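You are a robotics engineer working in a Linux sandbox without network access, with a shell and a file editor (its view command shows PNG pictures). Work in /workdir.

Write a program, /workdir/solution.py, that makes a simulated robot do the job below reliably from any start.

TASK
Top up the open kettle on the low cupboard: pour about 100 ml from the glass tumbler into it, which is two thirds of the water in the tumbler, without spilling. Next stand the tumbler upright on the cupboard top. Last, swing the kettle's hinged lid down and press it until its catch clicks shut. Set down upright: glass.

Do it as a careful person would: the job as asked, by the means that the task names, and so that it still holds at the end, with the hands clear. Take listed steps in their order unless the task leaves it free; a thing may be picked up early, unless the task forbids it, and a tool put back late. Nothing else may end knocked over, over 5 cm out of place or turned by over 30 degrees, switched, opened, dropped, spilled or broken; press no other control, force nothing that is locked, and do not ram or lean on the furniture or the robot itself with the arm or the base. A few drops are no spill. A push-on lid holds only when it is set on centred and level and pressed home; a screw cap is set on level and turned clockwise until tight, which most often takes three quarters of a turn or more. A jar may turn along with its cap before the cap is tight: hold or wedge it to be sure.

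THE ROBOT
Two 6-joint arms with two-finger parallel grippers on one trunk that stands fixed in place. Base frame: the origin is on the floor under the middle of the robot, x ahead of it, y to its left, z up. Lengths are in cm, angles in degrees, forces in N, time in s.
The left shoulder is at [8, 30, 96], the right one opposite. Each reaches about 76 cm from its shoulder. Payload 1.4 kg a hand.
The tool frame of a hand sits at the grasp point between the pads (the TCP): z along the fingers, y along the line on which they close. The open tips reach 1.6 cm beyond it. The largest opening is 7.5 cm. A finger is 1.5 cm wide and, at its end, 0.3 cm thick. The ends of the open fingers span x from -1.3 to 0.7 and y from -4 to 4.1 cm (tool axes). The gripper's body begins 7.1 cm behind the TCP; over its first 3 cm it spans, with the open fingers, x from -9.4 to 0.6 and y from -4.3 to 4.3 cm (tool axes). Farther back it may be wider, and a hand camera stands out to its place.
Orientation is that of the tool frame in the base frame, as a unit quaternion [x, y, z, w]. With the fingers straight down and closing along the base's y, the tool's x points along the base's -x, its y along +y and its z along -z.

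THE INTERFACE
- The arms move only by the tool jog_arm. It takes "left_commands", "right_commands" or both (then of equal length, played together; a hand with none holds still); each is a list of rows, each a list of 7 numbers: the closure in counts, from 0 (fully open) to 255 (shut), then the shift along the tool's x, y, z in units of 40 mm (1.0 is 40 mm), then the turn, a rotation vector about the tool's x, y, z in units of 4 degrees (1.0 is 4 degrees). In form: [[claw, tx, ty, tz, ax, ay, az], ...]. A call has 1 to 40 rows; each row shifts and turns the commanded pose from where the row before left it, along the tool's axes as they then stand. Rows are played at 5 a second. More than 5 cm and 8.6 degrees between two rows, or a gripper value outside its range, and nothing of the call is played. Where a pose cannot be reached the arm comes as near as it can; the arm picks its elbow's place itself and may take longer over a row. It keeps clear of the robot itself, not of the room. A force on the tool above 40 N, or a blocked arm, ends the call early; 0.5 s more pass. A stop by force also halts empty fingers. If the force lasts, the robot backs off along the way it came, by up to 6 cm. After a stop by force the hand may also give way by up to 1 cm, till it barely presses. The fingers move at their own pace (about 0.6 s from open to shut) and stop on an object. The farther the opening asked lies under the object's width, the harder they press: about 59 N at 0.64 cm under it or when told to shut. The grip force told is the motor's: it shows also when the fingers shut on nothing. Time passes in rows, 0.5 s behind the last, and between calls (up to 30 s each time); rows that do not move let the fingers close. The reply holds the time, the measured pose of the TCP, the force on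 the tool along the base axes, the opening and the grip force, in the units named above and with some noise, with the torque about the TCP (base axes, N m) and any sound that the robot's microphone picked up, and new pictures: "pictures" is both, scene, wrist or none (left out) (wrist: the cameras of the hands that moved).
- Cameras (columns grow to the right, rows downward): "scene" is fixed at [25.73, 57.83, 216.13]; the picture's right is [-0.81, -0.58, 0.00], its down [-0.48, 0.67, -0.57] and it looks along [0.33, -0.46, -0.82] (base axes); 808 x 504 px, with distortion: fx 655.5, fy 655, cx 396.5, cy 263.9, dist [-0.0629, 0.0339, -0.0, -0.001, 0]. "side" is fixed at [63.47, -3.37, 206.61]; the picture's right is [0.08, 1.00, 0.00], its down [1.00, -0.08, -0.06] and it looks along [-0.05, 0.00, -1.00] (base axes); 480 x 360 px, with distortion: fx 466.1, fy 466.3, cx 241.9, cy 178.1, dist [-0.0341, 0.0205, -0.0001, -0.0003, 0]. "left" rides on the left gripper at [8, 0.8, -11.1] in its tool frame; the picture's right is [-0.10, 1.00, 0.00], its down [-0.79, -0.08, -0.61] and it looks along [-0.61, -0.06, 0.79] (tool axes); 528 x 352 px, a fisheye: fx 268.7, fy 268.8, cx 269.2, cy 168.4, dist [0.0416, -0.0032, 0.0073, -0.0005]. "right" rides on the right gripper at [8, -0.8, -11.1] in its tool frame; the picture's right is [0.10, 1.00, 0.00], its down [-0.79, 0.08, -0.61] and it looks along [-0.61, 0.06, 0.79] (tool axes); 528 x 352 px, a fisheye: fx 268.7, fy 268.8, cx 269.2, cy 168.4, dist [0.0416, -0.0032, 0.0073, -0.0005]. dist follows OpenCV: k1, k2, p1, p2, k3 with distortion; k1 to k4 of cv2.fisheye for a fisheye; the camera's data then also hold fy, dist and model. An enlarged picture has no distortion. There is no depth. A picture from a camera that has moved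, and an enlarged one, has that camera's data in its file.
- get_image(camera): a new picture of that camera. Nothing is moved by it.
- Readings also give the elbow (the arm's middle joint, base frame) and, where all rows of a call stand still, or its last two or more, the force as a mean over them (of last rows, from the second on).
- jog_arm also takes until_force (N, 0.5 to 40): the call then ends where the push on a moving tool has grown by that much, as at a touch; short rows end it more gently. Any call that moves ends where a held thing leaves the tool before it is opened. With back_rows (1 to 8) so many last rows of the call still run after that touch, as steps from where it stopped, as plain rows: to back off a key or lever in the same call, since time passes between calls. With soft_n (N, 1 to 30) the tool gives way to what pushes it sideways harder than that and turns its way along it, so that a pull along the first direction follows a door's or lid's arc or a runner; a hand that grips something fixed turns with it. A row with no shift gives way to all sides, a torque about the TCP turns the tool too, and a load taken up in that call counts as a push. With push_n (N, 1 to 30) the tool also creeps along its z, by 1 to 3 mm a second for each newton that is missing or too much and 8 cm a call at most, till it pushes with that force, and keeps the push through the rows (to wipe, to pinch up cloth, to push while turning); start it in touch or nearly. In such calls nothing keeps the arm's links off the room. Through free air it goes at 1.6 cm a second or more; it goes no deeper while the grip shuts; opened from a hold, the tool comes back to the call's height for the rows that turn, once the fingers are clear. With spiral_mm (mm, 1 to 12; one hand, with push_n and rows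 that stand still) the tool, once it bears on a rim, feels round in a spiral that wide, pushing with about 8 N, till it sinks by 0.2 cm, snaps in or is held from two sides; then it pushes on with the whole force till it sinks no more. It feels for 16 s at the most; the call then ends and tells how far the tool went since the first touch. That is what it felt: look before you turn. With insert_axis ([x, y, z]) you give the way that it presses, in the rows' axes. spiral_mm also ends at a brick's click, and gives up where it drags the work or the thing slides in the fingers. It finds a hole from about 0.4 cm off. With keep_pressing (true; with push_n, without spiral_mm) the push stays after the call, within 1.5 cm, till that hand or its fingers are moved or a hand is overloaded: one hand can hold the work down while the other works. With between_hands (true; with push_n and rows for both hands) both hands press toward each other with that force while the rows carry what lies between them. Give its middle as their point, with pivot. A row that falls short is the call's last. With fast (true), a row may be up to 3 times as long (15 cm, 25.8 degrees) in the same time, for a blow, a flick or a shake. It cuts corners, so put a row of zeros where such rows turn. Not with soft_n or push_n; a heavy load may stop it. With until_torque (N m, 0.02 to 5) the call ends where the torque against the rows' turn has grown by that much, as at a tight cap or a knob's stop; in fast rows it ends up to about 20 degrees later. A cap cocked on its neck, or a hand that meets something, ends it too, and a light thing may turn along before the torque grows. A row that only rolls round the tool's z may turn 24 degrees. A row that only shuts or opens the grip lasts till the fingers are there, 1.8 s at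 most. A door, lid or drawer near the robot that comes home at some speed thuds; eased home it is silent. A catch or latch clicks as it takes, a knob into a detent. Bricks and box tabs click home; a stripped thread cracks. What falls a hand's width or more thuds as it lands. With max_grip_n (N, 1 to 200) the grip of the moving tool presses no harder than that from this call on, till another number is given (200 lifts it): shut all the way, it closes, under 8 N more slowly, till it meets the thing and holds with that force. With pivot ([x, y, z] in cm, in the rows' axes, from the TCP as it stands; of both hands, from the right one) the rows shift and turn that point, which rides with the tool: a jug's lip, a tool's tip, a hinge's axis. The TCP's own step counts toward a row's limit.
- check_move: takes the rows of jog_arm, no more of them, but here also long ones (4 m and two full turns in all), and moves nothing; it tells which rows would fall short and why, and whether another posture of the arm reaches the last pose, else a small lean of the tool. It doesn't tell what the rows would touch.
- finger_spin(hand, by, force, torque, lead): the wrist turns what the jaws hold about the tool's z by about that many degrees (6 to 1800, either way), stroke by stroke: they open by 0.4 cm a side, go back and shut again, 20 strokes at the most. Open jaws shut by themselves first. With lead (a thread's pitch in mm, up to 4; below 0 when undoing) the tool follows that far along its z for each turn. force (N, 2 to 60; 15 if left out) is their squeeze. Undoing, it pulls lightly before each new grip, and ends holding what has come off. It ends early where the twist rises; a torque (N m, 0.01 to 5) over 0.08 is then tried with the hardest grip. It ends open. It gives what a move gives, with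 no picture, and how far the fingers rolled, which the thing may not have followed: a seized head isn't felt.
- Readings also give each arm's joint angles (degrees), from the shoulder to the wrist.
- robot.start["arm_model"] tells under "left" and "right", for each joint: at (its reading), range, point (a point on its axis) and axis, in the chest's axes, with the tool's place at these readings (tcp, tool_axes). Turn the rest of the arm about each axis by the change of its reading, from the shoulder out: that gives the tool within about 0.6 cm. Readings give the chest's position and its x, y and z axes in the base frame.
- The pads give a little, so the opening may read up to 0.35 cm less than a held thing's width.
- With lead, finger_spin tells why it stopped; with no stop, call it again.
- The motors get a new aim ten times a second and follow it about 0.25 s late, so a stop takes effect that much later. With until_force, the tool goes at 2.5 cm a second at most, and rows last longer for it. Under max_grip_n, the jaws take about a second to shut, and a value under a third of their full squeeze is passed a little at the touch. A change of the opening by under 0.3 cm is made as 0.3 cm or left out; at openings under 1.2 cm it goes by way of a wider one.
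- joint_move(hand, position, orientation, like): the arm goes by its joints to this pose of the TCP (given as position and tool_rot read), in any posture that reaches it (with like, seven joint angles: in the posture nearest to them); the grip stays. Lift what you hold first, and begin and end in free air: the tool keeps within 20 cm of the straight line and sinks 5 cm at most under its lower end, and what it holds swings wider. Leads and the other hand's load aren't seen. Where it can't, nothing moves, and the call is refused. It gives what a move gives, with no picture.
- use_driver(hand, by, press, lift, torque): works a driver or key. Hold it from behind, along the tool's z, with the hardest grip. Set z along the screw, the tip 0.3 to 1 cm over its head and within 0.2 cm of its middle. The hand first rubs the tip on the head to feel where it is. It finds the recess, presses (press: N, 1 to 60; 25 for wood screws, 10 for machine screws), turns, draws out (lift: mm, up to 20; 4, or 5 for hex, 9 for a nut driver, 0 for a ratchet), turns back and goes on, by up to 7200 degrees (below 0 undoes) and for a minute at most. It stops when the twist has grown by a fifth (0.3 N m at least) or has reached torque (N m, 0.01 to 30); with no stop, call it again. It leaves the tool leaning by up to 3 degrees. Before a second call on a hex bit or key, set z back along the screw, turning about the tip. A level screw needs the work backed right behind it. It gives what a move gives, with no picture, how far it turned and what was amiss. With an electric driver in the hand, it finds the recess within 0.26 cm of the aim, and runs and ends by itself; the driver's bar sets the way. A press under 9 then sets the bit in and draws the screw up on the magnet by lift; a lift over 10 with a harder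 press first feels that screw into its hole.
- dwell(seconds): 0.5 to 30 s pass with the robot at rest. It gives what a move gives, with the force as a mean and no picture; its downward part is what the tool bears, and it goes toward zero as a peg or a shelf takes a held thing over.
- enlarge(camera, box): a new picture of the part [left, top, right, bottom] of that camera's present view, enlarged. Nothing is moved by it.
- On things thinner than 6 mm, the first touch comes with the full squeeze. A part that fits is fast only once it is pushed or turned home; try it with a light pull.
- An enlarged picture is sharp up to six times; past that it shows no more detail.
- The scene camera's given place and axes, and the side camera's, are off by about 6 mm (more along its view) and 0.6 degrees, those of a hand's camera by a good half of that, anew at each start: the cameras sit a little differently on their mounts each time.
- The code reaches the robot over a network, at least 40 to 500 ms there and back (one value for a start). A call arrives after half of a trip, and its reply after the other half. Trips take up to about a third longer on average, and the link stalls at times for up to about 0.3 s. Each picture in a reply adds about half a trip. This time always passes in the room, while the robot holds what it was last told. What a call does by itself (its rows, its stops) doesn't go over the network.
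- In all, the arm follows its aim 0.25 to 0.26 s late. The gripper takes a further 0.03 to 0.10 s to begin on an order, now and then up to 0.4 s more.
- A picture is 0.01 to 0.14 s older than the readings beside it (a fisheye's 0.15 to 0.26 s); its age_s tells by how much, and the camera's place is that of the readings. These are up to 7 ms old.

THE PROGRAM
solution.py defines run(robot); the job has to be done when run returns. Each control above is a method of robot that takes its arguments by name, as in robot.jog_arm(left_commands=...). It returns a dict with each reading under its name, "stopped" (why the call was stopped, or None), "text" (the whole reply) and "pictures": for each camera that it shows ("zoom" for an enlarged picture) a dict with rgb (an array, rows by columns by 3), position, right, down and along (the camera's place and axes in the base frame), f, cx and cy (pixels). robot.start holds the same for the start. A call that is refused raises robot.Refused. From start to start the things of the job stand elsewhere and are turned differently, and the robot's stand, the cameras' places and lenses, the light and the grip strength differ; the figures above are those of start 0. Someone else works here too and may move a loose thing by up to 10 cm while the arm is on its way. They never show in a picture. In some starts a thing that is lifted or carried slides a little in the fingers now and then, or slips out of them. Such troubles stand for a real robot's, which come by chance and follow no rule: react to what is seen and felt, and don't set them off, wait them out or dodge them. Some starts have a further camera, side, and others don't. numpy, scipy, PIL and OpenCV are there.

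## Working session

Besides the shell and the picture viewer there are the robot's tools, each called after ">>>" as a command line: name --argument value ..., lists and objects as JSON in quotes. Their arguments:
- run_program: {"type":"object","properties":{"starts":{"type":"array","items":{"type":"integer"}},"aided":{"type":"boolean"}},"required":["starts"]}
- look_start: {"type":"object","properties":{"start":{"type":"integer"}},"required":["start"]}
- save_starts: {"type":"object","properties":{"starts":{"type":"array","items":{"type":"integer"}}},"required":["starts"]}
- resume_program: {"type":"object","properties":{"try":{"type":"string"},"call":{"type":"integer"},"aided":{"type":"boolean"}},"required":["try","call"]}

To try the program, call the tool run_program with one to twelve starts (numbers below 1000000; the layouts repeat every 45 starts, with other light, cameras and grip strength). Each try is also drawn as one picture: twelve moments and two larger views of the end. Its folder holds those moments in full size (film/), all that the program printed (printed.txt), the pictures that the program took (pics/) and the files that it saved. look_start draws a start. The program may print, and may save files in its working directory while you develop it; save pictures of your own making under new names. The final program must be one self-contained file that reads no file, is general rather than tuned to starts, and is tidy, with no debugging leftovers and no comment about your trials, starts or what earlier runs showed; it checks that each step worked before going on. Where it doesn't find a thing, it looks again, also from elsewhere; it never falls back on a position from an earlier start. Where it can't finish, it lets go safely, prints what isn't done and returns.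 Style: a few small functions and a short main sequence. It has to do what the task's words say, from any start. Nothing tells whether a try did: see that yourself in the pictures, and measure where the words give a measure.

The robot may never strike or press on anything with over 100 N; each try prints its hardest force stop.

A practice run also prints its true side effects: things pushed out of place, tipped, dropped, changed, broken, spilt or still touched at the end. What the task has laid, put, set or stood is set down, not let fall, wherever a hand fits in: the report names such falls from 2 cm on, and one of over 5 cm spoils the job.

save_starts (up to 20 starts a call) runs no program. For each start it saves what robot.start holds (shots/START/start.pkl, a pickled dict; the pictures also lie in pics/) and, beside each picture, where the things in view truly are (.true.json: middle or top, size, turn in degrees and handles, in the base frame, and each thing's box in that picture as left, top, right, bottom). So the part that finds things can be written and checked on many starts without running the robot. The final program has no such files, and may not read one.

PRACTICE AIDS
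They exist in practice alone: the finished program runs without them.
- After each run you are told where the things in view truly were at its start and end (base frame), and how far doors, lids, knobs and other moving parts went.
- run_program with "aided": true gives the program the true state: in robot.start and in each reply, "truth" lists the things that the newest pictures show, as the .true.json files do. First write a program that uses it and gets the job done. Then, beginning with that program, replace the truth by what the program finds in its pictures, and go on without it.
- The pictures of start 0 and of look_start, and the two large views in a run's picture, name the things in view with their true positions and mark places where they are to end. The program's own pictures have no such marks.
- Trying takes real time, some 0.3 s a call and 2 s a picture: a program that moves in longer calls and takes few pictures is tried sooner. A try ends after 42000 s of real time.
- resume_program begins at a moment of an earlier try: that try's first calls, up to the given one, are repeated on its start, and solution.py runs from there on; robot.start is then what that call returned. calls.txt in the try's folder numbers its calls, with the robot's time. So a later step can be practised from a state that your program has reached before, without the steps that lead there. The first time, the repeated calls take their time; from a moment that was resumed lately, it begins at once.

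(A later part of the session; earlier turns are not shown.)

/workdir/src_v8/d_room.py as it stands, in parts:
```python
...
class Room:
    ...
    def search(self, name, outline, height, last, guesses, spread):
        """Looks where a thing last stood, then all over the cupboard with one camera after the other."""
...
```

```bash
cd /workdir && cat solution.py | head -520
```

```text
"""Pours 100 ml from the tumbler into the kettle, stands the tumbler down and shuts the kettle's lid.

The left hand brings the tumbler to the cupboard's front edge. There the right hand can take it low and
level, with its camera hanging in front of the doors, which is the hold that reaches over the kettle.
Lengths are in cm and angles in degrees. A pose is (position, rotation matrix).
"""
import re
from itertools import product

import cv2
import numpy as np
from scipy.spatial.transform import Rotation as Rot

X, Y, UP = np.eye(3)
TOP, DOOR = 80.0, 1.9                                   # the cupboard: height, thickness of its doors
GLASS_H, GLASS_FOOT, GLASS_RIM = 10.0, 3.03, 3.44       # the tumbler: height and outer radii
FLOOR, BORE, GLASS_WEIGHT = 1.04, (2.93, 3.22), 2.2     # its inside, and its weight when empty (N)
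LEVELS = np.arange(FLOOR + .4, GLASS_H - 1.2, .03)      # where its water may stand
RIM_Z, RIM_R = 19.6, 6.0                                # the kettle, whose x axis points to its handle
HINGE, LID_OPEN = np.array([6.2, 0, 19.9]), 82
WANTED_ML = 100
OVER_TILT = 5.5                                         # past the tilt that would keep the rest, as water takes time to flow
LOW_GRIP = 3.5                                          # how high the pouring hand holds the tumbler
CLOSE_UP = [110, 20, 430, 340]                          # the part of a hand's picture that lies round its fingers


class Stuck(Exception):
    """A step did not work."""


# ---------------------------------------------------------------- geometry
def rot(axis, deg):
    return Rot.from_rotvec(np.radians(deg) * np.asarray(axis, float)).as_matrix()


def turn_between(R0, R1):
    return Rot.from_matrix(R1 @ R0.T).as_rotvec(degrees=True)


def heading(deg):
    a = np.radians(deg)
    return np.stack([np.cos(a), np.sin(a), 0 * a], -1)


def azimuth(v):
    return np.degrees(np.arctan2(v[1], v[0]))


def aim(az, pitch):
    """Tool axes with the fingers toward az, pitched down, and the jaws level."""
    return rot(UP, az) @ rot(Y, pitch + 90)


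def eased(steps):
    return (1 - np.cos(np.linspace(0, np.pi, steps + 1)[1:])) / 2


def between(a, b, shares):
    turn = turn_between(a[1], b[1])
    return [(a[0] + s * (b[0] - a[0]), rot(turn, s) @ a[1]) for s in shares]


def water_ml(level, tilt=0):
    """Water in the tumbler up to a level on its axis or, when it is tilted, on its lower side."""
    z = np.linspace(FLOOR, GLASS_H, 300)
    r = np.interp(z, [FLOOR, GLASS_H], BORE)
    depth = (level - z) / max(np.tan(np.radians(tilt)), 1e-3) - BORE[1]
    half = np.arccos(np.clip(-depth / r, -1, 1))
    return np.mean(r ** 2 * (half - np.sin(2 * half) / 2)) * (GLASS_H - FLOOR)


def tilt_keeping(ml):
    """The tilt at which the tumbler holds just that much."""
    tilts = np.arange(88, 20, -1)
    return np.interp(ml, [water_ml(GLASS_H, t) for t in tilts], tilts)


def hand_hull(opening):
    """Points on the fingers, body, wrist and camera, in tool axes."""
    pts = []
    for z, back, thick in ((1.6, -.7, .3), (0, -2.1, .7), (-2, -3.9, 1.2), (-4, -5.7, 2.1), (-6, -9.4, 3.4), (-9, -9.4, 3.4)):
        wide = opening / 2 + np.array([0, thick])
        pts += [[x, y, z] for x in np.linspace(back, .8, 5) for y in (*wide, *-wide)]
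    pts += [[x, y, z] for x in (-9.4, -4.5, .9) for y in (-4.6, -1.5, 1.5, 4.6) for z in (-7.1, -11.5)]
    for z in (-16, -20, -24):
        pts += list(4.3 * heading(np.arange(0, 360, 60)) + [-4.5, 0, z])
    pts += [[x, y, z] for x, ahead in ((4, -11), (7, -10), (9.7, -9.7)) for y in (-2, 2) for z in (ahead, -14)]
    return np.array(pts)


OPEN_HAND = hand_hull(7.5)
GLASS_HULL = np.vstack([np.interp(z, [0, GLASS_H], [GLASS_FOOT, GLASS_RIM]) * heading(np.arange(0, 360, 30)) + z * UP
                        for z in np.linspace(0, GLASS_H, 6)])


def both(a, b):
    """Distance from the overlap of two shapes, given the distance from each."""
    return np.hypot(np.maximum(a, 0), np.maximum(b, 0)) + np.minimum(np.maximum(a, b), 0)


def kettle_gap(pts, kettle, with_lid=True):
    """Least distance of points (..., n, 3) from the kettle."""
    def ball(centre, radius):
        return np.linalg.norm(p - centre, axis=-1) - radius

    p = (pts - kettle[0]) @ kettle[1]
    x, y, z = np.moveaxis(p, -1, 0)
    body = both(np.hypot(x, y) - np.interp(z, [3, RIM_Z], [7.8, RIM_R]), z - RIM_Z)
    handle = both(abs(y) - 1.2, both(abs(x - 10) - 4.1, z - 19.2))
    spout, switch = ball([-6.6, 0, 18.5], 1.4), ball([5.5, -9.6, 2.2], 2.2)
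    lid = both(np.hypot(y, z - 26) - RIM_R, abs((p - [5.4, 0, 26]) @ [.99, 0, .14]) - .8)
    knob = ball([7.2, 0, 27.4], 1.4)
    return np.min([body, handle, spout, switch] + [lid, knob] * with_lid, 0).min(-1)


def cupboard_gap(pts, front):
    """Least distance of points (..., n, 3) from the cupboard and its door handles."""
    x, y, z = np.moveaxis(pts - front, -1, 0)
    return np.minimum(both(-DOOR - x, z), both(both(-6.4 - x, abs(y) - 5.6), z + 5)).min(-1)


def linkage(shoulder, p, R):
    """For tool poses: the arm's three pitch joints, their axis, the reach (cm) that it has to spare and the wrist's bend."""
    upper, fore = 26.4, 25.2
    z = R[..., 2]
    wrist = p + R @ [-4.55, 0, -16.55] - shoulder
    out = wrist * [1, 1, 0] / np.hypot(wrist[..., :1], wrist[..., 1:2])
    axis = np.cross(UP, out)

    def leaning(angle):
        return np.sin(angle)[..., None] * out + np.cos(angle)[..., None] * UP

    lean = np.arctan2((z * out).sum(-1), z[..., 2])
    arm = wrist - 2 * out - 7.4 * leaning(lean)
    span = np.linalg.norm(arm, axis=-1)
    bend = np.arccos(np.clip((span ** 2 - upper ** 2 - fore ** 2) / (2 * upper * fore), -1, 1))
    lift = np.arctan2((arm * out).sum(-1), arm[..., 2]) - np.arctan2(fore * np.sin(bend), upper + fore * np.cos(bend))
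    pitch = np.degrees(lean - lift - bend) - 13.8
    yaw = np.degrees(np.arcsin(np.clip((z * axis).sum(-1), -1, 1)))
    roll = np.degrees(np.arccos(np.clip((R[..., 0] * leaning(lean + np.pi / 2)).sum(-1), -1, 1)))
    spare = np.min([upper + fore - span, (88 - abs(pitch)) / 5, (80 - abs(yaw)) / 5, (118 - roll) / 5], 0)
    return shoulder + 2 * out + np.array([arm, upper * leaning(lift), 0 * arm]), axis, spare, pitch


# ---------------------------------------------------------------- seeing
def project(view, pts):
    """Where a picture shows points: column + i * row."""
    d = (pts - np.asarray(view["position"])) @ np.array([view["right"], view["down"], view["along"]]).T
    ray = d[..., 0] + 1j * d[..., 1]
    angle = np.minimum(np.arctan2(abs(ray), d[..., 2]), 1.4)
    r = angle if view.get("model") == "fisheye" else np.tan(angle)
    k = view.get("dist", (0, 0))
    return view["cx"] + 1j * view["cy"] + view["f"] * r * (1 + k[0] * r ** 2 + k[1] * r ** 4) * ray / (abs(ray) + 1e-9)


def edge_map(view):
    """The direction (as a doubled angle) and clarity of the edge at each pixel."""
    light = cv2.GaussianBlur(np.log(view["rgb"].astype(np.float32) + 15), (0, 0), 1)
    slope = cv2.Sobel(light, -1, 1, 0) + 1j * cv2.Sobel(light, -1, 0, 1)
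    power = (abs(slope) ** 2).mean(-1)
    along = -(slope ** 2).mean(-1) / (power + 8 * np.median(power) + .002)
    return np.dstack([along.real, along.imag]).astype(np.float32)


def match(view, edges, lines):
    """How well short lines (..., n, 2, 3) lie on the picture's edges: 0 by chance, 1 at best."""
    a, b = np.moveaxis(project(view, lines), -1, 0)
    mid = ((a + b) / 2).astype(np.complex64).reshape(-1, a.shape[-1])
    found = cv2.remap(edges, mid.real.copy(), mid.imag.copy(), cv2.INTER_LINEAR).reshape(*a.shape, 2)
    way = (b - a) ** 2 / (abs(b - a) ** 2 + 1e-9)
    return (found[..., 0] * way.real + found[..., 1] * way.imag).mean(-1)


def fit(view, outline, pose, middle, spread):
    """Searches round a pose for the one whose outline matches best. Gives the pose and its match.

    spread says how far off the pose may be: along the thing's own axes and, about its middle, round them."""
    rng, edges, spread = np.random.default_rng(0), edge_map(view), np.array(spread, float)
    middle = middle * UP
    centre = pose[0] + pose[1] @ middle
    per_cm = abs(project(view, centre + view["right"]) - project(view, centre))

    def posed(change):
        R = pose[1] @ rot(change[..., 3:], 1)
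        return centre + change[..., :3] @ pose[1].T - R @ middle, R

    tries, best = rng.uniform(-spread, spread, (3000, 6)), np.zeros(6)
    for blur in np.geomspace(.45, .04, 14):
        p, R = posed(best)
        lines = outline((view["position"] - p) @ R)
        p, R = posed(tries)
        lines = (lines.reshape(-1, 3) @ R.swapaxes(1, 2) + p[:, None]).reshape(len(p), -1, 2, 3)
        score = match(view, cv2.GaussianBlur(edges, (0, 0), max(blur * per_cm, .7)), lines)
        order = np.argsort(.015 * ((tries / (spread + 1e-9)) ** 2).sum(1) - score)[:50]
        elite, best = tries[order], tries[order[0]]
        a, b, c = elite[rng.integers(50, size=(3, 550))]
        tries = np.vstack([elite, a + rng.random((550, 1)) * (b - c) + .3 * blur * np.minimum(spread, 4) * rng.uniform(-1, 1, a.shape)])
    return posed(best), score[order[0]]


def strokes(*curves):
    return np.concatenate([np.stack([c[:-1], c[1:]], 1) for c in curves])


def ring(z, radius, start=0, sweep=360):
    return radius * heading(start + np.linspace(0, sweep, 1 + round(sweep / 12))) + z * UP


def flanks(eye, low, high):
    """The two sides of a cone between (z, radius) low and high, as seen from the eye."""
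    z, r = np.linspace(low, high, 15).T
    slope = (high[1] - low[1]) / (high[0] - low[0])
    half = np.degrees(np.arccos(np.clip((r[0] + slope * (eye[2] - z[0])) / np.hypot(*eye[:2]), -1, 1)))
    return [r[:, None] * heading(azimuth(eye) + way * half) + z[:, None] * UP for way in (-1, 1)]


def waterline(level, *arc):
    return ring(level, np.interp(level, [FLOOR, GLASS_H], BORE), *arc)


def glass_outline(eye, level=None):
    near = azimuth(eye) - 72, 144
    foot = ring(0, GLASS_FOOT, *near) if eye[2] > 0 else ring(0, GLASS_FOOT - .1)
    return strokes(ring(GLASS_H, GLASS_RIM - .08), foot, ring(FLOOR, BORE[0], *near),
                   *flanks(eye, (0, GLASS_FOOT), (GLASS_H, GLASS_RIM)), *[waterline(level)] if level else [])


def kettle_outline(eye, lid_angle=LID_OPEN):
    turn = np.linspace(-180, 180, 31)
    rim = (RIM_R + 1.8 * np.exp(-((abs(turn) - 180) / 17) ** 2))[:, None] * heading(turn) + RIM_Z * UP
    lid = np.maximum(ring(.1, 5.9) - 6.3 * X, [-10.6, -9, 0]) @ rot(Y, lid_angle).T + HINGE
    grip = np.array([[7.5, 9, 10.2, 11.8, 12.5, 12.6, 12.7, 12.8, 12.9, 12.3, 10.9, 8.5], [0] * 12,
                     [18.1, 18.1, 18.1, 17.4, 15.7, 13, 11, 9, 6.6, 5.3, 4.7, 4.7]]).T
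    beside = np.cross(np.gradient(grip, axis=0), grip - eye)
    beside *= 1.1 / np.linalg.norm(beside, axis=1, keepdims=True)
    return strokes(rim, lid, grip + beside, grip - beside, ring(1.75, 7.85, azimuth(eye) - 84, 168),
                   *flanks(eye, (3, 7.85), (18, 6.2)))


def cupboard_outline(eye):
    """The top, the doors and their handles, from the middle of the top's front edge."""
    ends = [((0, 0, 0), (0, 40, 0)), ((-DOOR, 0, 0), (-DOOR, 40, 0)), ((-DOOR, 40, 0), (30, 40, 0)),
            ((-DOOR, 0, 0), (-DOOR, 0, -20)), ((-DOOR, 40, 0), (-DOOR, 40, -20)), ((-5.6, 4.6, -5), (-5.6, 4.6, -20))]
    half = strokes(*[np.linspace(a, b, 16) for a, b in ends])
    return np.vstack([half, half * [1, -1, 1]])


def finger_outline(eye):
    inner = np.linspace([-1.2, 3.75, .9], [-4.2, 3.75, -3.8], 12)
    outer = np.linspace([[.5, 4.1, .7], [.5, 4.9, -2.1]], [[.5, 4.9, -2.1], [.5, 6.3, -5.3]], 8, axis=1)
    half = strokes(inner, *outer)
    return np.vstack([half, half * [1, -1, 1]])


def water_signs(view, glass):
    """For each of the LEVELS, how well a picture of the upright tumbler shows a waterline there.

    From below, the water hides the line's far side. A steep view counts for less, as all levels look alike in it."""
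    foot, R = glass
    eye = (view["position"] - foot) @ R
    arcs = azimuth(eye) + np.array([-60, 120] if eye[2] > LEVELS[0] else [-60])
    lines = np.array([strokes(*[waterline(level, start, 120) for start in arcs]) for level in LEVELS])
    weight = np.hypot(*eye[:2]) / np.linalg.norm(eye)
    return weight * match(view, cv2.GaussianBlur(edge_map(view), (0, 0), 1), foot + lines @ R.T)


def zoom(robot, camera, view, centre, size):
    """An enlarged picture of a box in the room, or None where the camera's view does not hold it."""
    at = project(view, centre + np.array(list(product((-.5, .5), repeat=3))) * size)
    height, width = view["rgb"].shape[:2]
    box = np.clip([at.real.min(), at.imag.min(), at.real.max(), at.imag.max()], 0, [width - 1, height - 1] * 2)
    if min(box[2:] - box[:2]) < 30:
        return None
    return robot.enlarge(camera=camera, box=[int(b) for b in box])["pictures"]["zoom"]


# ---------------------------------------------------------------- moving
class Arm:
    """One arm, moved to tool poses in the room. Its command leads the goal by as much as it gives way."""

    STIFFNESS = 10, 80, 80      # of the wrist, elbow and shoulder, N m / rad

    def __init__(self, robot, side):
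        self.robot, self.side, self.reply = robot, side, robot.start
        way = 1 if side == "left" else -1
        self.shoulder = np.array(robot.start["chest position"]) + [6, 30 * way, 0]
        self.rest = np.array([31., 36 * way, 89]), aim(15 * way, 70)
        self.claw, self.heard, self.lost = 0, "", False
        self.load = 0               # downward force on the tool, N
        self.held = None            # the tumbler's pose in tool axes
        self.width = None           # the opening that went with it
        self.place = None           # where it is to be stood down
        self.place_skew = None      # the skew that holds there
        self.skew = np.eye(3)       # turns the tool's axes as read into its true ones
        self.mount = None           # where its camera sees the TCP, in tool axes
        self.trim = np.zeros(6)     # what the lead has proved to lack
        self.goal = self.command = self.reading()

    def reading(self):
        return np.array(self.reply[self.side + "_position"]), Rot.from_quat(self.reply[self.side + "_tool_rot"]).as_matrix()

    def pose(self):
        p, R = self.reading()
        return p, self.skew @ R

    def led(self, p, R, extra=0, lift=-.3):
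        """The command under which the arm rests at p, R with its load and an extra one. lift turns each joint up."""
        R = self.skew.T @ R
        joints, axis, _, _ = linkage(self.shoulder, p, R)
        for joint, lever, stiffness in zip(joints, (p - joints) @ np.cross(axis, UP) / 100, self.STIFFNESS):
            turn = rot(axis, -np.degrees((self.load + extra) * lever / stiffness) - lift)
            p, R = joint + turn @ (p - joint), turn @ R
        return p + self.trim[:3], rot(self.trim[3:], 1) @ R

    def off_the_stop(self, p, R):
        """The command, pitched about the TCP where it would put the wrist against its end stop."""
        for _ in range(8):
            _, axis, _, bend = linkage(self.shoulder, p, R)
            R = rot(axis, .4 * (np.clip(bend, -86, 86) - bend)) @ R
        return p, R

    def call(self, control, **arguments):
        try:
            self.reply = control(**arguments)
        except self.robot.Refused as why:
            raise Stuck(f"a move was refused ({why})")

    def play(self, commands):
        """Steps through the commands, five a second."""
        commands = [self.off_the_stop(*command) for command in commands]
        rows = [[self.claw, *map(float, np.r_[(p - p0) @ R0, turn_between(R0, R) @ R0] / 4)]
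                for (p0, R0), (p, R) in zip([self.command] + commands, commands)]
        self.call(self.robot.jog_arm, **{self.side + "_commands": rows})
        self.command = commands[-1]
        self.heard += str(self.reply.get("heard", ""))
        stopped, short = self.reply["stopped"], re.search(r"out of reach.*?row (\d+)", self.reply["text"])
        if stopped or short:
            self.call(self.robot.dwell, seconds=.5)
            self.load *= self.has_glass()
            self.goal, self.trim, self.lost = self.pose(), np.zeros(6), True
            self.command = self.led(*self.goal) if stopped else commands[int(short[1]) - 1]
            raise Stuck(f"the {self.side} arm fell short ({(stopped or 'out of reach').split(';')[0]})")

    def move(self, *stops, speed=13, spin=30):
        """Goes smoothly by way of the stops. A load is carried a little high and let down at the end, so friction helps bear it."""
        self.goal, start = stops[-1], self.command
        way = [self.led(*stop, lift=2) for stop in stops] if self.load else [self.led(*stop) for stop in stops]
        way = np.array([np.r_[p, turn_between(start[1], R)] for p, R in [start, *way, self.led(*self.goal)]])
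        steps = np.diff(way[:-1], axis=0)
        rows = 5 * np.maximum(np.linalg.norm(steps[:, :3] * [1, 1, 1.7], axis=1) / speed, np.linalg.norm(steps[:, 3:], axis=1) / spin)
        times = np.cumsum([0, *rows * min(1, 29 / (rows.sum() + .01)), 7 if self.load else 0])
        blend = 5 if times[-1] > 3 else 2
        path = [np.convolve(np.interp(np.arange(2 - blend, times[-1] + blend), times, part), np.ones(blend) / blend, "valid") for part in way.T]
        self.play([(at[:3], rot(at[3:], 1) @ start[1]) for at in np.transpose(path)])

    def resume(self):
        """Sets the command anew where the free hand is, as a move that fell short leaves it unknown."""
        p, R = self.reading()
        self.call(self.robot.joint_move, hand=self.side, position=p.tolist(), orientation=Rot.from_matrix(R).as_quat().tolist(),
                  like=self.reply[self.side + "_joint angles"])
        self.command, self.lost = (p, R), False

    def settle(self, within=.2):
        """Trims the lead until the arm reads its goal, unless the hand does not follow."""
        before, offs, follows = self.trim, [], True
        while follows and len(offs) < 5:
            p, R = self.pose()
            miss = np.r_[self.goal[0] - p, turn_between(R, self.goal[1])]
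            offs.append(max(np.linalg.norm(miss[:3]), np.linalg.norm(miss[3:]) / 4))
            if offs[-1] < within:
                return
            if follows := np.linalg.norm((self.trim - before)[:3]) < 1.8 + 2 * (max(offs) - offs[-1]):
                self.trim = self.trim + .8 * miss
                self.move(self.goal, speed=7, spin=10)
        if not follows or offs[-1] > 1.2:
            self.trim = before
            raise Stuck(f"the {self.side} hand is held up")

    def grip(self, claw):
        self.claw = claw
        self.play([self.command] * 5)

    def opening(self):
        return self.reply[self.side + "_grip_width"]

    def has_glass(self):
        return 6 < self.opening() < 7.1

    def above(self, height):
        """The tool pose that has the tumbler upright, so high over its place."""
        return holding((self.place[0] + height * UP, self.place[1]), self.held)

    def hull(self):
        hand = hand_hull(0) if self.claw and self.held is None else OPEN_HAND
        return hand if self.held is None else np.vstack([hand, GLASS_HULL @ self.held[1].T + self.held[0]])

    def picture(self, box=None):
        """The hand camera's picture, with the camera placed where it truly sits on the hand."""
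        if box:
            view = self.robot.enlarge(camera=self.side, box=box)["pictures"]["zoom"]
        else:
            view = self.robot.get_image(camera=self.side)["pictures"][self.side]
        p, R = self.reading()
        if self.mount is None:
            self.mount = (fit(view, finger_outline, (p, R), 0, [1.3, 1.3, 1.3, 0, 0, 0])[0][0] - p) @ R
        axes = {name: self.skew @ view[name] for name in ("right", "down", "along")}
        return {**view, **axes, "position": p + self.skew @ (view["position"] - R @ self.mount - p)}

    def straighten(self, pose, middle):
        """Corrects the tool's axes by how an upright thing leans in this hand's picture; gives the thing's corrected pose."""
        (foot, R), p = pose, self.reading()[0]
        lean = np.degrees(np.cross(R[:, 2], UP))
        self.skew = rot(lean, .8) @ self.skew
        return p + rot(lean, .8) @ (foot + R @ (middle * UP) - p) - middle * UP, rot(lean, 1) @ R


# ---------------------------------------------------------------- the room
class Room:
    """Where the kettle, the tumbler and the cupboard's front edge are."""

    WORK = np.array([67, 3, 88]), np.array([40, 66, 16])
    FARTHEST = 83
    LEAST_MATCH = {"kettle": .42, "tumbler": .5}
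    LOOKOUTS = ([38, 26, 106], -25), ([44, 40, 104], -45)

    def __init__(self, robot, scout):
        self.robot, self.scout = robot, scout
        self.error = np.zeros(3)        # of the scene camera
        self.kettle = self.glass = self.front = self.level = None
        self.signs = 0                  # of the waterline, summed over the pictures since the last pour
        self.finder = {}                # the camera that last found each thing
        self.lid = LID_OPEN

    def cameras(self):
        yield from (name for name in ("scene", "side") if name in self.robot.start["pictures"])
        for spot, az in self.LOOKOUTS:
            self.scout.move((np.array(spot, float), aim(az, 60)))
            yield self.scout.side
        self.scout.move(self.scout.rest)

    def picture(self, camera, centre, size):
        by_hand = camera == self.scout.side
        view = zoom(self.robot, camera, self.scout.picture() if by_hand else self.robot.start["pictures"][camera], centre, size)
        return view and {**view, "position": view["position"] - self.error * (camera == "scene")}

    def close_up(self, camera, pose, height):
        return self.picture(camera, pose[0] + height / 2 * UP, np.array([.7, .7, .8]) * height + 6)

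    def check(self, camera, outline, pose, height):
        """Looks closely for a thing near a pose; gives its pose and its match, and the picture."""
        if (view := self.close_up(camera, pose, height)) is None:
            return pose, 0, None
        sway = np.array([0, 0, 2, 4, 4, 0]) * (camera == self.scout.side)
        return *fit(view, outline, pose, height / 2, sway + [3, 3, 0, 0, 0, 8]), view

    def search(self, name, outline, height, last, guesses, spread):
        """Looks where a thing last stood, then all over the cupboard with one camera after the other."""
        least = self.LEAST_MATCH[name]
        for camera in self.cameras():
            if (name, camera) == ("tumbler", "side"):       # from straight above, any round thing looks like it
                continue
            found = self.check(camera, outline, last, height) if last else (None, 0)
            if found[1] < least and (view := self.picture(camera, *self.WORK)):
                sway = np.array([0, 0, 2, 3, 3, 0]) * (camera == self.scout.side)
                fits = sorted((fit(view, outline, guess, height / 2, sway + spread) for guess in guesses), key=lambda f: -f[1])
                found = max((self.check(camera, outline, pose, height) for pose, _ in fits[:3]), key=lambda f: f[1])
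            if found[1] > least and found[0][0][0] < self.FARTHEST:
                self.finder[name] = camera
                if camera == self.scout.side:
                    self.scout.move(self.scout.rest)
                return found
        raise Stuck(f"the {name} was not found")

    def kettle_outline(self, eye):
        return kettle_outline(eye, self.lid)

    def find_kettle(self):
        guesses = [(np.array([66, -8, TOP]), rot(UP, yaw)) for yaw in range(0, 360, 20)]
        last = self.kettle and (np.r_[self.kettle[0][:2], TOP], self.kettle[1])
        (foot, R), _, _ = self.search("kettle", self.kettle_outline, 30, last, guesses, [20, 20, 0, 0, 0, 12])
        self.kettle = np.r_[foot[:2], TOP], rot(UP, azimuth(R[:, 0]))

    def sight_kettle(self, arm, spread, least):
        """Finds the kettle exactly, with the camera of the hand that is to work on it."""
        seen, score = fit(arm.picture(), self.kettle_outline, self.kettle, RIM_Z, spread)
        if score < least:
            raise Stuck("the kettle is no longer in front of the hand")
        self.kettle = arm.straighten(seen, RIM_Z)

    def find_lid(self):
        """Tells whether the lid stands open or lies on the kettle."""
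        def score(angle):
            return self.check("scene", lambda eye: kettle_outline(eye, angle), self.kettle, 30)[1]

        self.lid = max((0, LID_OPEN), key=score)

    def find_glass(self):
        guesses = [(np.array([x, y, TOP]), np.eye(3)) for x in (54, 66, 78) for y in range(-6, 40, 12)]
        last = None if self.glass is None else (self.glass, np.eye(3))
        pose, _, view = self.search("tumbler", glass_outline, GLASS_H, last, guesses, [7, 7, 0, 0, 0, 0])
        self.glass = np.r_[pose[0][:2], TOP]
        self.gauge(view, pose)

    def gauge(self, view, glass):
        """Adds what a picture of the upright tumbler shows of its water."""
        self.signs = self.signs + water_signs(view, glass)
        self.level = LEVELS[np.argmax(np.convolve(self.signs, np.hanning(21), "same"))]

    def expect(self, ml):
        """Lets the gauge favour so much water where the pictures leave doubt."""
        self.signs = np.array([-abs(water_ml(level) - ml) / 700 for level in LEVELS])

    def moved(self, name, outline, pose, height):
        """Tells whether the scene camera shows a thing more clearly somewhere else, as a hand may hide part of it."""
        if self.finder[name] != "scene" or (view := self.close_up("scene", pose, height)) is None:
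            return False
        (_, here), ((foot, _), around) = (fit(view, outline, pose, height / 2, [far, far, 0, 0, 0, 2 * far]) for far in (.7, 11))
        return around > here + .05 and np.linalg.norm(foot - pose[0]) > 1

    def find_front(self):
```

```bash
cd /workdir && sed -n 520,881p solution.py
```

```text
    def find_front(self):
        for camera in self.cameras():
            if view := self.picture(camera, np.array([55, -3, 72]), np.array([16, 80, 16])):
                fits = [fit(view, cupboard_outline, (np.array([x, -5, TOP]), np.eye(3)), 0, [4, 16, 0, 0, 0, 1])
                        for x in range(45, 70, 5)]
                (self.front, _), score = max(fits, key=lambda f: f[1])
                if score > .2:
                    return
        raise Stuck("the cupboard's edge was not found")

    def correct(self, error):
        """Takes an error out of the tumbler's place and, if it is the scene camera's, out of all else that this has shown."""
        self.glass = self.glass - error
        if self.finder["tumbler"] == "scene":
            self.error, self.front = self.error + error, self.front - error
            self.kettle = self.kettle[0] - error, self.kettle[1]


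# ---------------------------------------------------------------- planning
def leeway(arm, room, poses, hull, with_lid=True):
    """For each tool pose, the least of its clearance and its spare reach."""
    p, R = map(np.array, zip(*poses))
    pts = p[:, None] + hull @ R.swapaxes(1, 2)
    return np.min([kettle_gap(pts, room.kettle, with_lid), cupboard_gap(pts[:, :len(OPEN_HAND)], room.front),
                   linkage(arm.shoulder, p, R)[2] - .5], 0)


def route(arm, room, pose, lift=0):
    """The stops on the way to a pose, drawing back toward the robot as far as is needed to get round the kettle."""
    def stops(x):
        return [start, *[(np.minimum(p, [x, 99, 199]), R) for p, R in (start, pose)], pose]

    def cost(way):
        total = 0
        for a, b in zip(way, way[1:]):
            tight = np.maximum(3.5 - leeway(arm, room, between(a, b, np.linspace(0, 1, 12)), arm.hull()), 0)
            total += np.linalg.norm(b[0] - a[0]) * (1 + 10 * np.mean(tight ** 2))
        return total

    start = arm.goal[0] + lift * UP, arm.goal[1]
    return min((stops(room.kettle[0][0] - back) for back in (-99, *range(8, 32, 4))), key=cost)


def holding(glass, held):
    """The tool pose that puts the held tumbler at a pose."""
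    R = glass[1] @ held[1].T
    return glass[0] - R @ held[0], R


def hold(height, pitch, back=0):
    """The tumbler's pose in tool axes when the fingers take it at that height."""
    R = aim(0, pitch).T
    return R @ [back, 0, -height], R


def grip_height(pitch, low):
    """How high the fingers go in, so that the camera under them clears the top."""
    return 5.5 if low else max(5.5, 12 - pitch / 4)


def approach_leeway(arm, room, spot, low, az, pitch):
    holds = [hold(grip_height(pitch, low), pitch, back) for back in (0, 8)] + [hold(LOW_GRIP + up, 0) for up in (0, 8)] * low
    return leeway(arm, room, [holding((spot, rot(UP, az)), held) for held in holds], OPEN_HAND).min()


def best_approach(arm, room, spot, low):
    """The roomiest way to take the tumbler at a spot: its rating, its direction and the hand's pitch going in."""
    def rated(az, pitch):
        room_left = min(approach_leeway(arm, room, spot, low, az, pitch), 2.5)
        return room_left - .03 * (30 - pitch) - .004 * abs(az - outward), az, pitch

    outward = azimuth(spot - arm.shoulder)
    return max(rated(outward + off, pitch) for off in range(-42, 25, 3) for pitch in (30, 24, 18) + (13,) * low)


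def handover_spot(left, right, room):
    """The place by the front edge that suits both hands best, and the left hand's direction there."""
    def rated(inside, y):
        spot = np.array([room.front[0] + inside, room.kettle[0][1] + y, TOP])
        giving, az, _ = best_approach(left, room, spot, False)
        carried = np.linspace(room.glass, spot, 8)[1:, None] + GLASS_HULL
        worst = min(giving, best_approach(right, room, spot, True)[0], kettle_gap(carried, room.kettle).min() - 1.5)
        return worst + .05 * min(kettle_gap(spot + GLASS_HULL, room.kettle), 6) + .2 * inside, spot, az

    return max((rated(inside, y) for inside in (3.5, 4.5) for y in range(13, 38)), key=lambda r: r[0])[1:]


def further_in(arm, room):
    """The arm's place, moved away from the edge as far as the hand has room."""
    foot, R = arm.place
    for shift in np.linspace(max(room.front[0] + 5.5 - foot[0], 0), 0, 6):
        poses = [holding((np.r_[foot[:2] + shift * X[:2], TOP + up], R), arm.held) for up in (0, 8)]
        if not shift or leeway(arm, room, poses, arm.hull()).min() > 1.2:
            return foot + shift * X, R


def pouring(room, held, way, tilt, rise=0):
    """The tool pose for a tilt. way: the tumbler's side that pours, the direction, the lip's place over the opening."""
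    side, toward, lip = way
    R, full = (rot(UP, toward) @ rot(Y, t) @ rot(UP, -side) for t in (tilt, 68))
    pivot = room.kettle[0] + (RIM_Z + rise) * UP + rot(UP, toward) @ lip
    pivot -= full @ (GLASS_RIM * heading(side) + (GLASS_H - LOW_GRIP) * UP)
    return holding((pivot - LOW_GRIP * R[:, 2], R), held)


def best_pour(arm, room):
    def rated(way):
        side, _, lip = way
        room_left = leeway(arm, room, [pouring(room, arm.held, way, t) for t in (20, 35, 52, 76)], hull).min()
        return min(room_left, 1.8) - .2 * lip[2] - .15 * abs(lip[1]) - .1 * abs(lip[0] + 1) - .02 * abs(abs(side) - 55)

    def reaches(way):
        return linkage(arm.shoulder, *pouring(room, arm.held, way, 76))[2] > -1

    hull = arm.hull()
    ways = [way for way in product((-75, -60, -45, 45, 60, 75), range(-180, 180, 10), [(-1, 0, 4)]) if reaches(way)]
    lips = list(product((-2.5, -1, .5), (-2, -1, 0, 1, 2), (3.5, 4.5, 5.5)))
    best = sorted(ways, key=rated)[-12:]
    return max(((side, toward, lip) for side, toward, _ in best for lip in lips), key=rated)


def on_lid(kettle, way, angle, off):
    """The tool pose that has the fingertips beside the lid's knob, so far off its outer face."""
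    side, az, pitch = way
    R = aim(az, pitch)
    return kettle[0] + kettle[1] @ (HINGE + rot(Y, angle) @ [-8, 3.1 * side, off]) - 1.3 * R[:, 2], R


def best_push(arms, room):
    def rated(choice):
        arm, way = choice
        start = leeway(arm, room, [on_lid(room.kettle, way, LID_OPEN, 6)], hand_hull(0))
        swing = leeway(arm, room, [on_lid(room.kettle, way, a, 1.5) for a in (80, 55, 25, 0)], hand_hull(0)[20:], False)
        knob = kettle[0] + kettle[1] @ [-1.3, 0, 22]
        p, R = on_lid(kettle, way, 0, 1.2)
        beside = np.linalg.norm(p + hand_hull(0) @ R.T - knob, axis=1).min() - .5
        return min(start.min(), swing.min(), beside, 2) + .02 * way[2] - .003 * abs(way[1] - azimuth(kettle[0] - arm.shoulder))

    kettle = room.kettle
    return max(((arm, (side, azimuth(kettle[0] - arm.shoulder) + off, pitch)) for arm in arms for side in (-1, 1)
                for off in range(-30, 31, 10) for pitch in range(10, 50, 5)), key=rated)


# ---------------------------------------------------------------- handling the tumbler
def close_in(arm, room, low):
    """Looks at the tumbler from nearer and nearer until the fingers are lined up; gives its pose and the hand's pitch."""
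    _, az, pitch = best_approach(arm, room, room.glass, low)
    glass, spread, least = room.glass, [4.5, 4.5, 3, 6, 6, 0], .2
    arm.move(*route(arm, room, holding((glass, rot(UP, az)), hold(13, pitch + 15, 16))))
    for back, in_view_from_above in ((8, True), (4, True), (4, False)):
        arm.settle()
        view = arm.picture(CLOSE_UP)
        seen, score = fit(view, lambda eye: glass_outline(eye, room.level), (glass, np.eye(3)), 5, spread)
        if score < least or in_view_from_above and room.moved("tumbler", glass_outline, (room.glass, np.eye(3)), GLASS_H):
            raise Stuck("the tumbler is no longer in front of the hand")
        room.gauge(view, seen)
        glass, spread, least = arm.straighten(seen, 5)[0], [1.8, 1.8, 1.5, 3, 3, 0], .45 * score
        room.correct((room.glass - glass) * [1, 1, 0])
        if back == 8 or approach_leeway(arm, room, room.glass, low, az, pitch) < .5:
            _, az, pitch = best_approach(arm, room, room.glass, low)
        if approach_leeway(arm, room, room.glass, low, az, pitch) < -.5:
            raise Stuck("the tumbler is out of reach")
        arm.move(holding((glass, rot(UP, az)), hold(grip_height(pitch, low), pitch, back)), speed=9)
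    return (glass, rot(UP, az)), pitch


def take(arm, room, low):
    """Grips the tumbler, low and level or from above."""
    place, pitch = close_in(arm, room, low)
    for held in [hold(grip_height(pitch, low), pitch)] + [hold(LOW_GRIP, 0, .2)] * low:
        arm.move(holding(place, held), speed=5, spin=20)
        arm.settle()
    arm.grip(255)
    if not arm.has_glass():
        raise Stuck("the fingers missed the tumbler")
    arm.held, arm.width, arm.place, arm.place_skew, arm.trim = held, arm.opening(), place, arm.skew, np.zeros(6)
    arm.load = GLASS_WEIGHT + water_ml(room.level) / 100


def look_at_held(arm, room):
    """Checks that the tumbler is in the fingers and finds how it sits there. As it tapers, a slide widens the grip."""
    if not arm.has_glass():
        raise Stuck("the tumbler has slipped from the fingers")
    view, (p, R), (foot, axes) = arm.picture(CLOSE_UP), arm.pose(), arm.held
    felt = (arm.opening() - arm.width) * GLASS_H / 2 / (GLASS_RIM - GLASS_FOOT)
    spread = np.array([1.2, 1.2, 1.5, 4, 10, 0])
    guesses = [(felt, 1), (felt + 2, 1)] if felt > 1 else [(0, .15), (0, 1)]
    glass, score = max((fit(view, glass_outline, (p + R @ (foot - slid * axes[:, 2]), R @ axes), 3 + slid, share * spread)
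                        for slid, share in guesses), key=lambda f: f[1])
    if score > .28 or felt > 1:
        arm.held, arm.width = ((glass[0] - p) @ R, R.T @ glass[1]), arm.opening()
        if glass[1][2, 2] > .99:
            room.gauge(view, glass)


def put_down(arm, room, lift=0):
    """Stands the tumbler at the arm's place, lets go and draws the hand back."""
    arm.skew = arm.place_skew
    arm.move(*route(arm, room, arm.above(4), lift))
    look_at_held(arm, room)
    arm.move(arm.above(1.5), speed=8)
    try:
        arm.settle(.4)
        arm.load, arm.goal = 0, arm.above(0)
    except Stuck as why:
        print("Lowering the tumbler no further, as", why)
        arm.load, arm.goal = 0, arm.pose()
    arm.play(between(arm.command, arm.led(*arm.goal), eased(14)))
    room.glass = np.r_[arm.place[0][:2], TOP]
    let_go(arm, room)


def let_go(arm, room):
    """Opens the hand, backs it straight off and brings it to rest."""
    arm.load, arm.held = 0, None
    arm.grip(0)
    p, R = arm.goal
    if np.linalg.norm(p - arm.rest[0]) > 10:
        arm.move((p - 8 * heading(azimuth(R[:, 2])) + UP, R), speed=7)
    arm.trim = np.zeros(6)
    arm.move(*route(arm, room, arm.rest))
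    if arm.lost:
        arm.resume()


def withdraw(arm, room, why):
    """After a mishap: brings the hand to rest, standing the tumbler down first if it holds it."""
    for _ in range(3):
        print("Drawing back, as", why)
        try:
            return put_down(arm, room) if arm.held and arm.has_glass() else let_go(arm, room)
        except Stuck as again:
            why = again
    raise why


# ---------------------------------------------------------------- pouring
def check_hold(arm, room):
    look_at_held(arm, room)
    foot, axes = arm.held
    if abs(foot @ axes[:, 2] + LOW_GRIP) > 1.8 or abs(axes[2, 2]) > .22:
        raise Stuck("the tumbler has slid in the fingers")


def line_up(arm, room, tilt):
    """Brings the tumbler to the kettle's opening, tilted but not yet pouring; gives the way to pour."""
    arm.move(*route(arm, room, pouring(room, arm.held, best_pour(arm, room), 0, 3), lift=3)[:-1])
    check_hold(arm, room)
    if room.moved("kettle", kettle_outline, room.kettle, 30):
        room.find_kettle()
    stood, way = room.kettle, best_pour(arm, room)
    arm.move(*route(arm, room, pouring(room, arm.held, way, 0, 3)))
    for rise, spread in ((3, [2.5, 2.5, 2.5, 6, 6, 5]), (0, [1, 1, 1, 3, 3, 3])):
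        check_hold(arm, room)
        arm.move(pouring(room, arm.held, way, tilt, rise), speed=8, spin=16)
        arm.settle(.5)
        room.sight_kettle(arm, spread, .16)
    check_hold(arm, room)
    arm.move(pouring(room, arm.held, way, tilt), speed=7, spin=10)
    arm.settle(.3)
    if room.moved("kettle", kettle_outline, stood, 30):
        raise Stuck("the kettle has been moved")
    return way


def pour(arm, room, way, start, keep):
    """Tips the tumbler briskly, so that the water leaves its lip cleanly, and rights it when just so much is left."""
    end = tilt_keeping(keep) + OVER_TILT
    tilts = np.r_[np.linspace(start, end, 11)[1:], [end] * 5, np.linspace(end, 20, 11)[1:]]
    leaving = np.interp(range(len(tilts)), [8, 18], [(water_ml(room.level) - keep) / 100, 0])
    arm.load, room.signs = GLASS_WEIGHT + keep / 100, 0
    try:
        arm.play([arm.led(*pouring(room, arm.held, way, tilt), extra) for tilt, extra in zip(tilts, leaving)])
        room.expect(keep)
    finally:
        arm.move(pouring(room, arm.held, way, 0, 2))
    look_at_held(arm, room)


def top_up(left, right, room):
    """Pours, after handing the tumbler over where need be, until it stands again with the right amount left."""
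    full = keep = None
    for _ in range(9):
        room.find_kettle()
        room.find_glass()
        if full and water_ml(room.level) < keep + 12:
            print(f"Poured about {full - water_ml(room.level):.0f} ml of {full:.0f} ml; the tumbler stands.")
            return
        here, there = (best_approach(right, room, at, True)[0] for at in (room.glass, handover_spot(left, right, room)[0]))
        arm = right if here > min(there - .8, 1.6) else left
        try:
            take(arm, room, low=arm is right)
            if arm is right:
                tilt = min(tilt_keeping(water_ml(room.level)) - 12, 36)
                way = line_up(right, room, tilt)
                full = full or water_ml(room.level)
                keep = np.clip(full - (WANTED_ML + full * 2 / 3) / 2, 35, 70)
                pour(right, room, way, tilt, keep)
                right.place = further_in(right, room)
            else:
                spot, az = handover_spot(left, right, room)
                left.place = np.r_[spot[:2], left.place[0][2]], rot(UP, az)
            put_down(arm, room, lift=2 * (arm is left))
        except Stuck as why:
            withdraw(arm, room, why)
    raise Stuck("the tumbler could not be emptied far enough")


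# ---------------------------------------------------------------- the lid
def lay_fingers_on_lid(arm, room, az):
    """Looks at the kettle from close by, then swings the lid down with the shut fingers if it stands open."""
    arm.move(*route(arm, room, (room.kettle[0] + 26 * UP - 21 * heading(az), aim(az, 38))))
    arm.settle()
    room.sight_kettle(arm, [3, 3, 3, 6, 6, 6], .25)
    way = best_push([arm], room)[1]
    arm.grip(255)
    arm.move(*route(arm, room, on_lid(room.kettle, way, room.lid, 6)))
    arm.settle()
    arm.move(*[on_lid(room.kettle, way, angle, 1.5) for angle in np.linspace(room.lid, 0, 12)], speed=4)
    arm.goal, room.lid = on_lid(room.kettle, way, 0, 1), 0


def press_home(arm):
    """Presses down and lets up, harder each time, until the catch clicks; then lifts the fingers off."""
    for force in (10, 14, 18, 22, 27, 32):
        if "click" not in arm.heard:
            arm.play([arm.led(*arm.goal, -push) for push in np.interp(range(28), [-1, 13, 15, 27], [0, force, force, 0])])
    p, R = arm.goal
    arm.move((p + 4 * UP - 4 * R[:, 2], R), speed=8)


def shut_lid(arms, room):
    for _ in range(4):
        room.find_kettle()
        arm, (_, az, _) = best_push(arms, room)
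        arm.heard = ""
        try:
            lay_fingers_on_lid(arm, room, az)
            press_home(arm)
            arm.move(*route(arm, room, arm.rest))
        except Stuck as why:
            withdraw(arm, room, why)
        room.find_lid()
        if "click" in arm.heard and room.lid == 0:
            print("The lid has clicked shut.")
            return
    raise Stuck("its catch did not click")


def run(robot):
    left, right = Arm(robot, "left"), Arm(robot, "right")
    room = Room(robot, left)
    left_to_do = "pouring, standing the tumbler down and shutting the lid"
    try:
        for arm in (right, left):
            arm.move(arm.rest)
        room.find_front()
        top_up(left, right, room)
        left_to_do = "shutting the lid"
        shut_lid((right, left), room)
    except Stuck as why:
        print(f"Not done: {left_to_do}, as {why}.")
```

```bash
cd /workdir && python3 - <<'P'
import os,re,random
used={int(re.search(r'start(\d+)',d)[1]) for d in os.listdir('runs') if 'start' in d}
used|={int(d) for d in os.listdir('shots') if d.isdigit()} if os.path.isdir('shots') else set()
r=random.SystemRandom()
lay=r.sample(range(45),10)
out=[]
for l in lay:
    while (n:=l+45*r.randrange(20,2000)) in used: pass
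    out.append(n)
print(lay,out)
P
python3 -c "import solution; print('imports ok')"
```

```text
[7, 28, 10, 42, 8, 5, 39, 31, 6, 3] [48697, 59113, 57790, 15072, 19088, 11615, 73569, 87061, 43791, 10983]
imports ok
```

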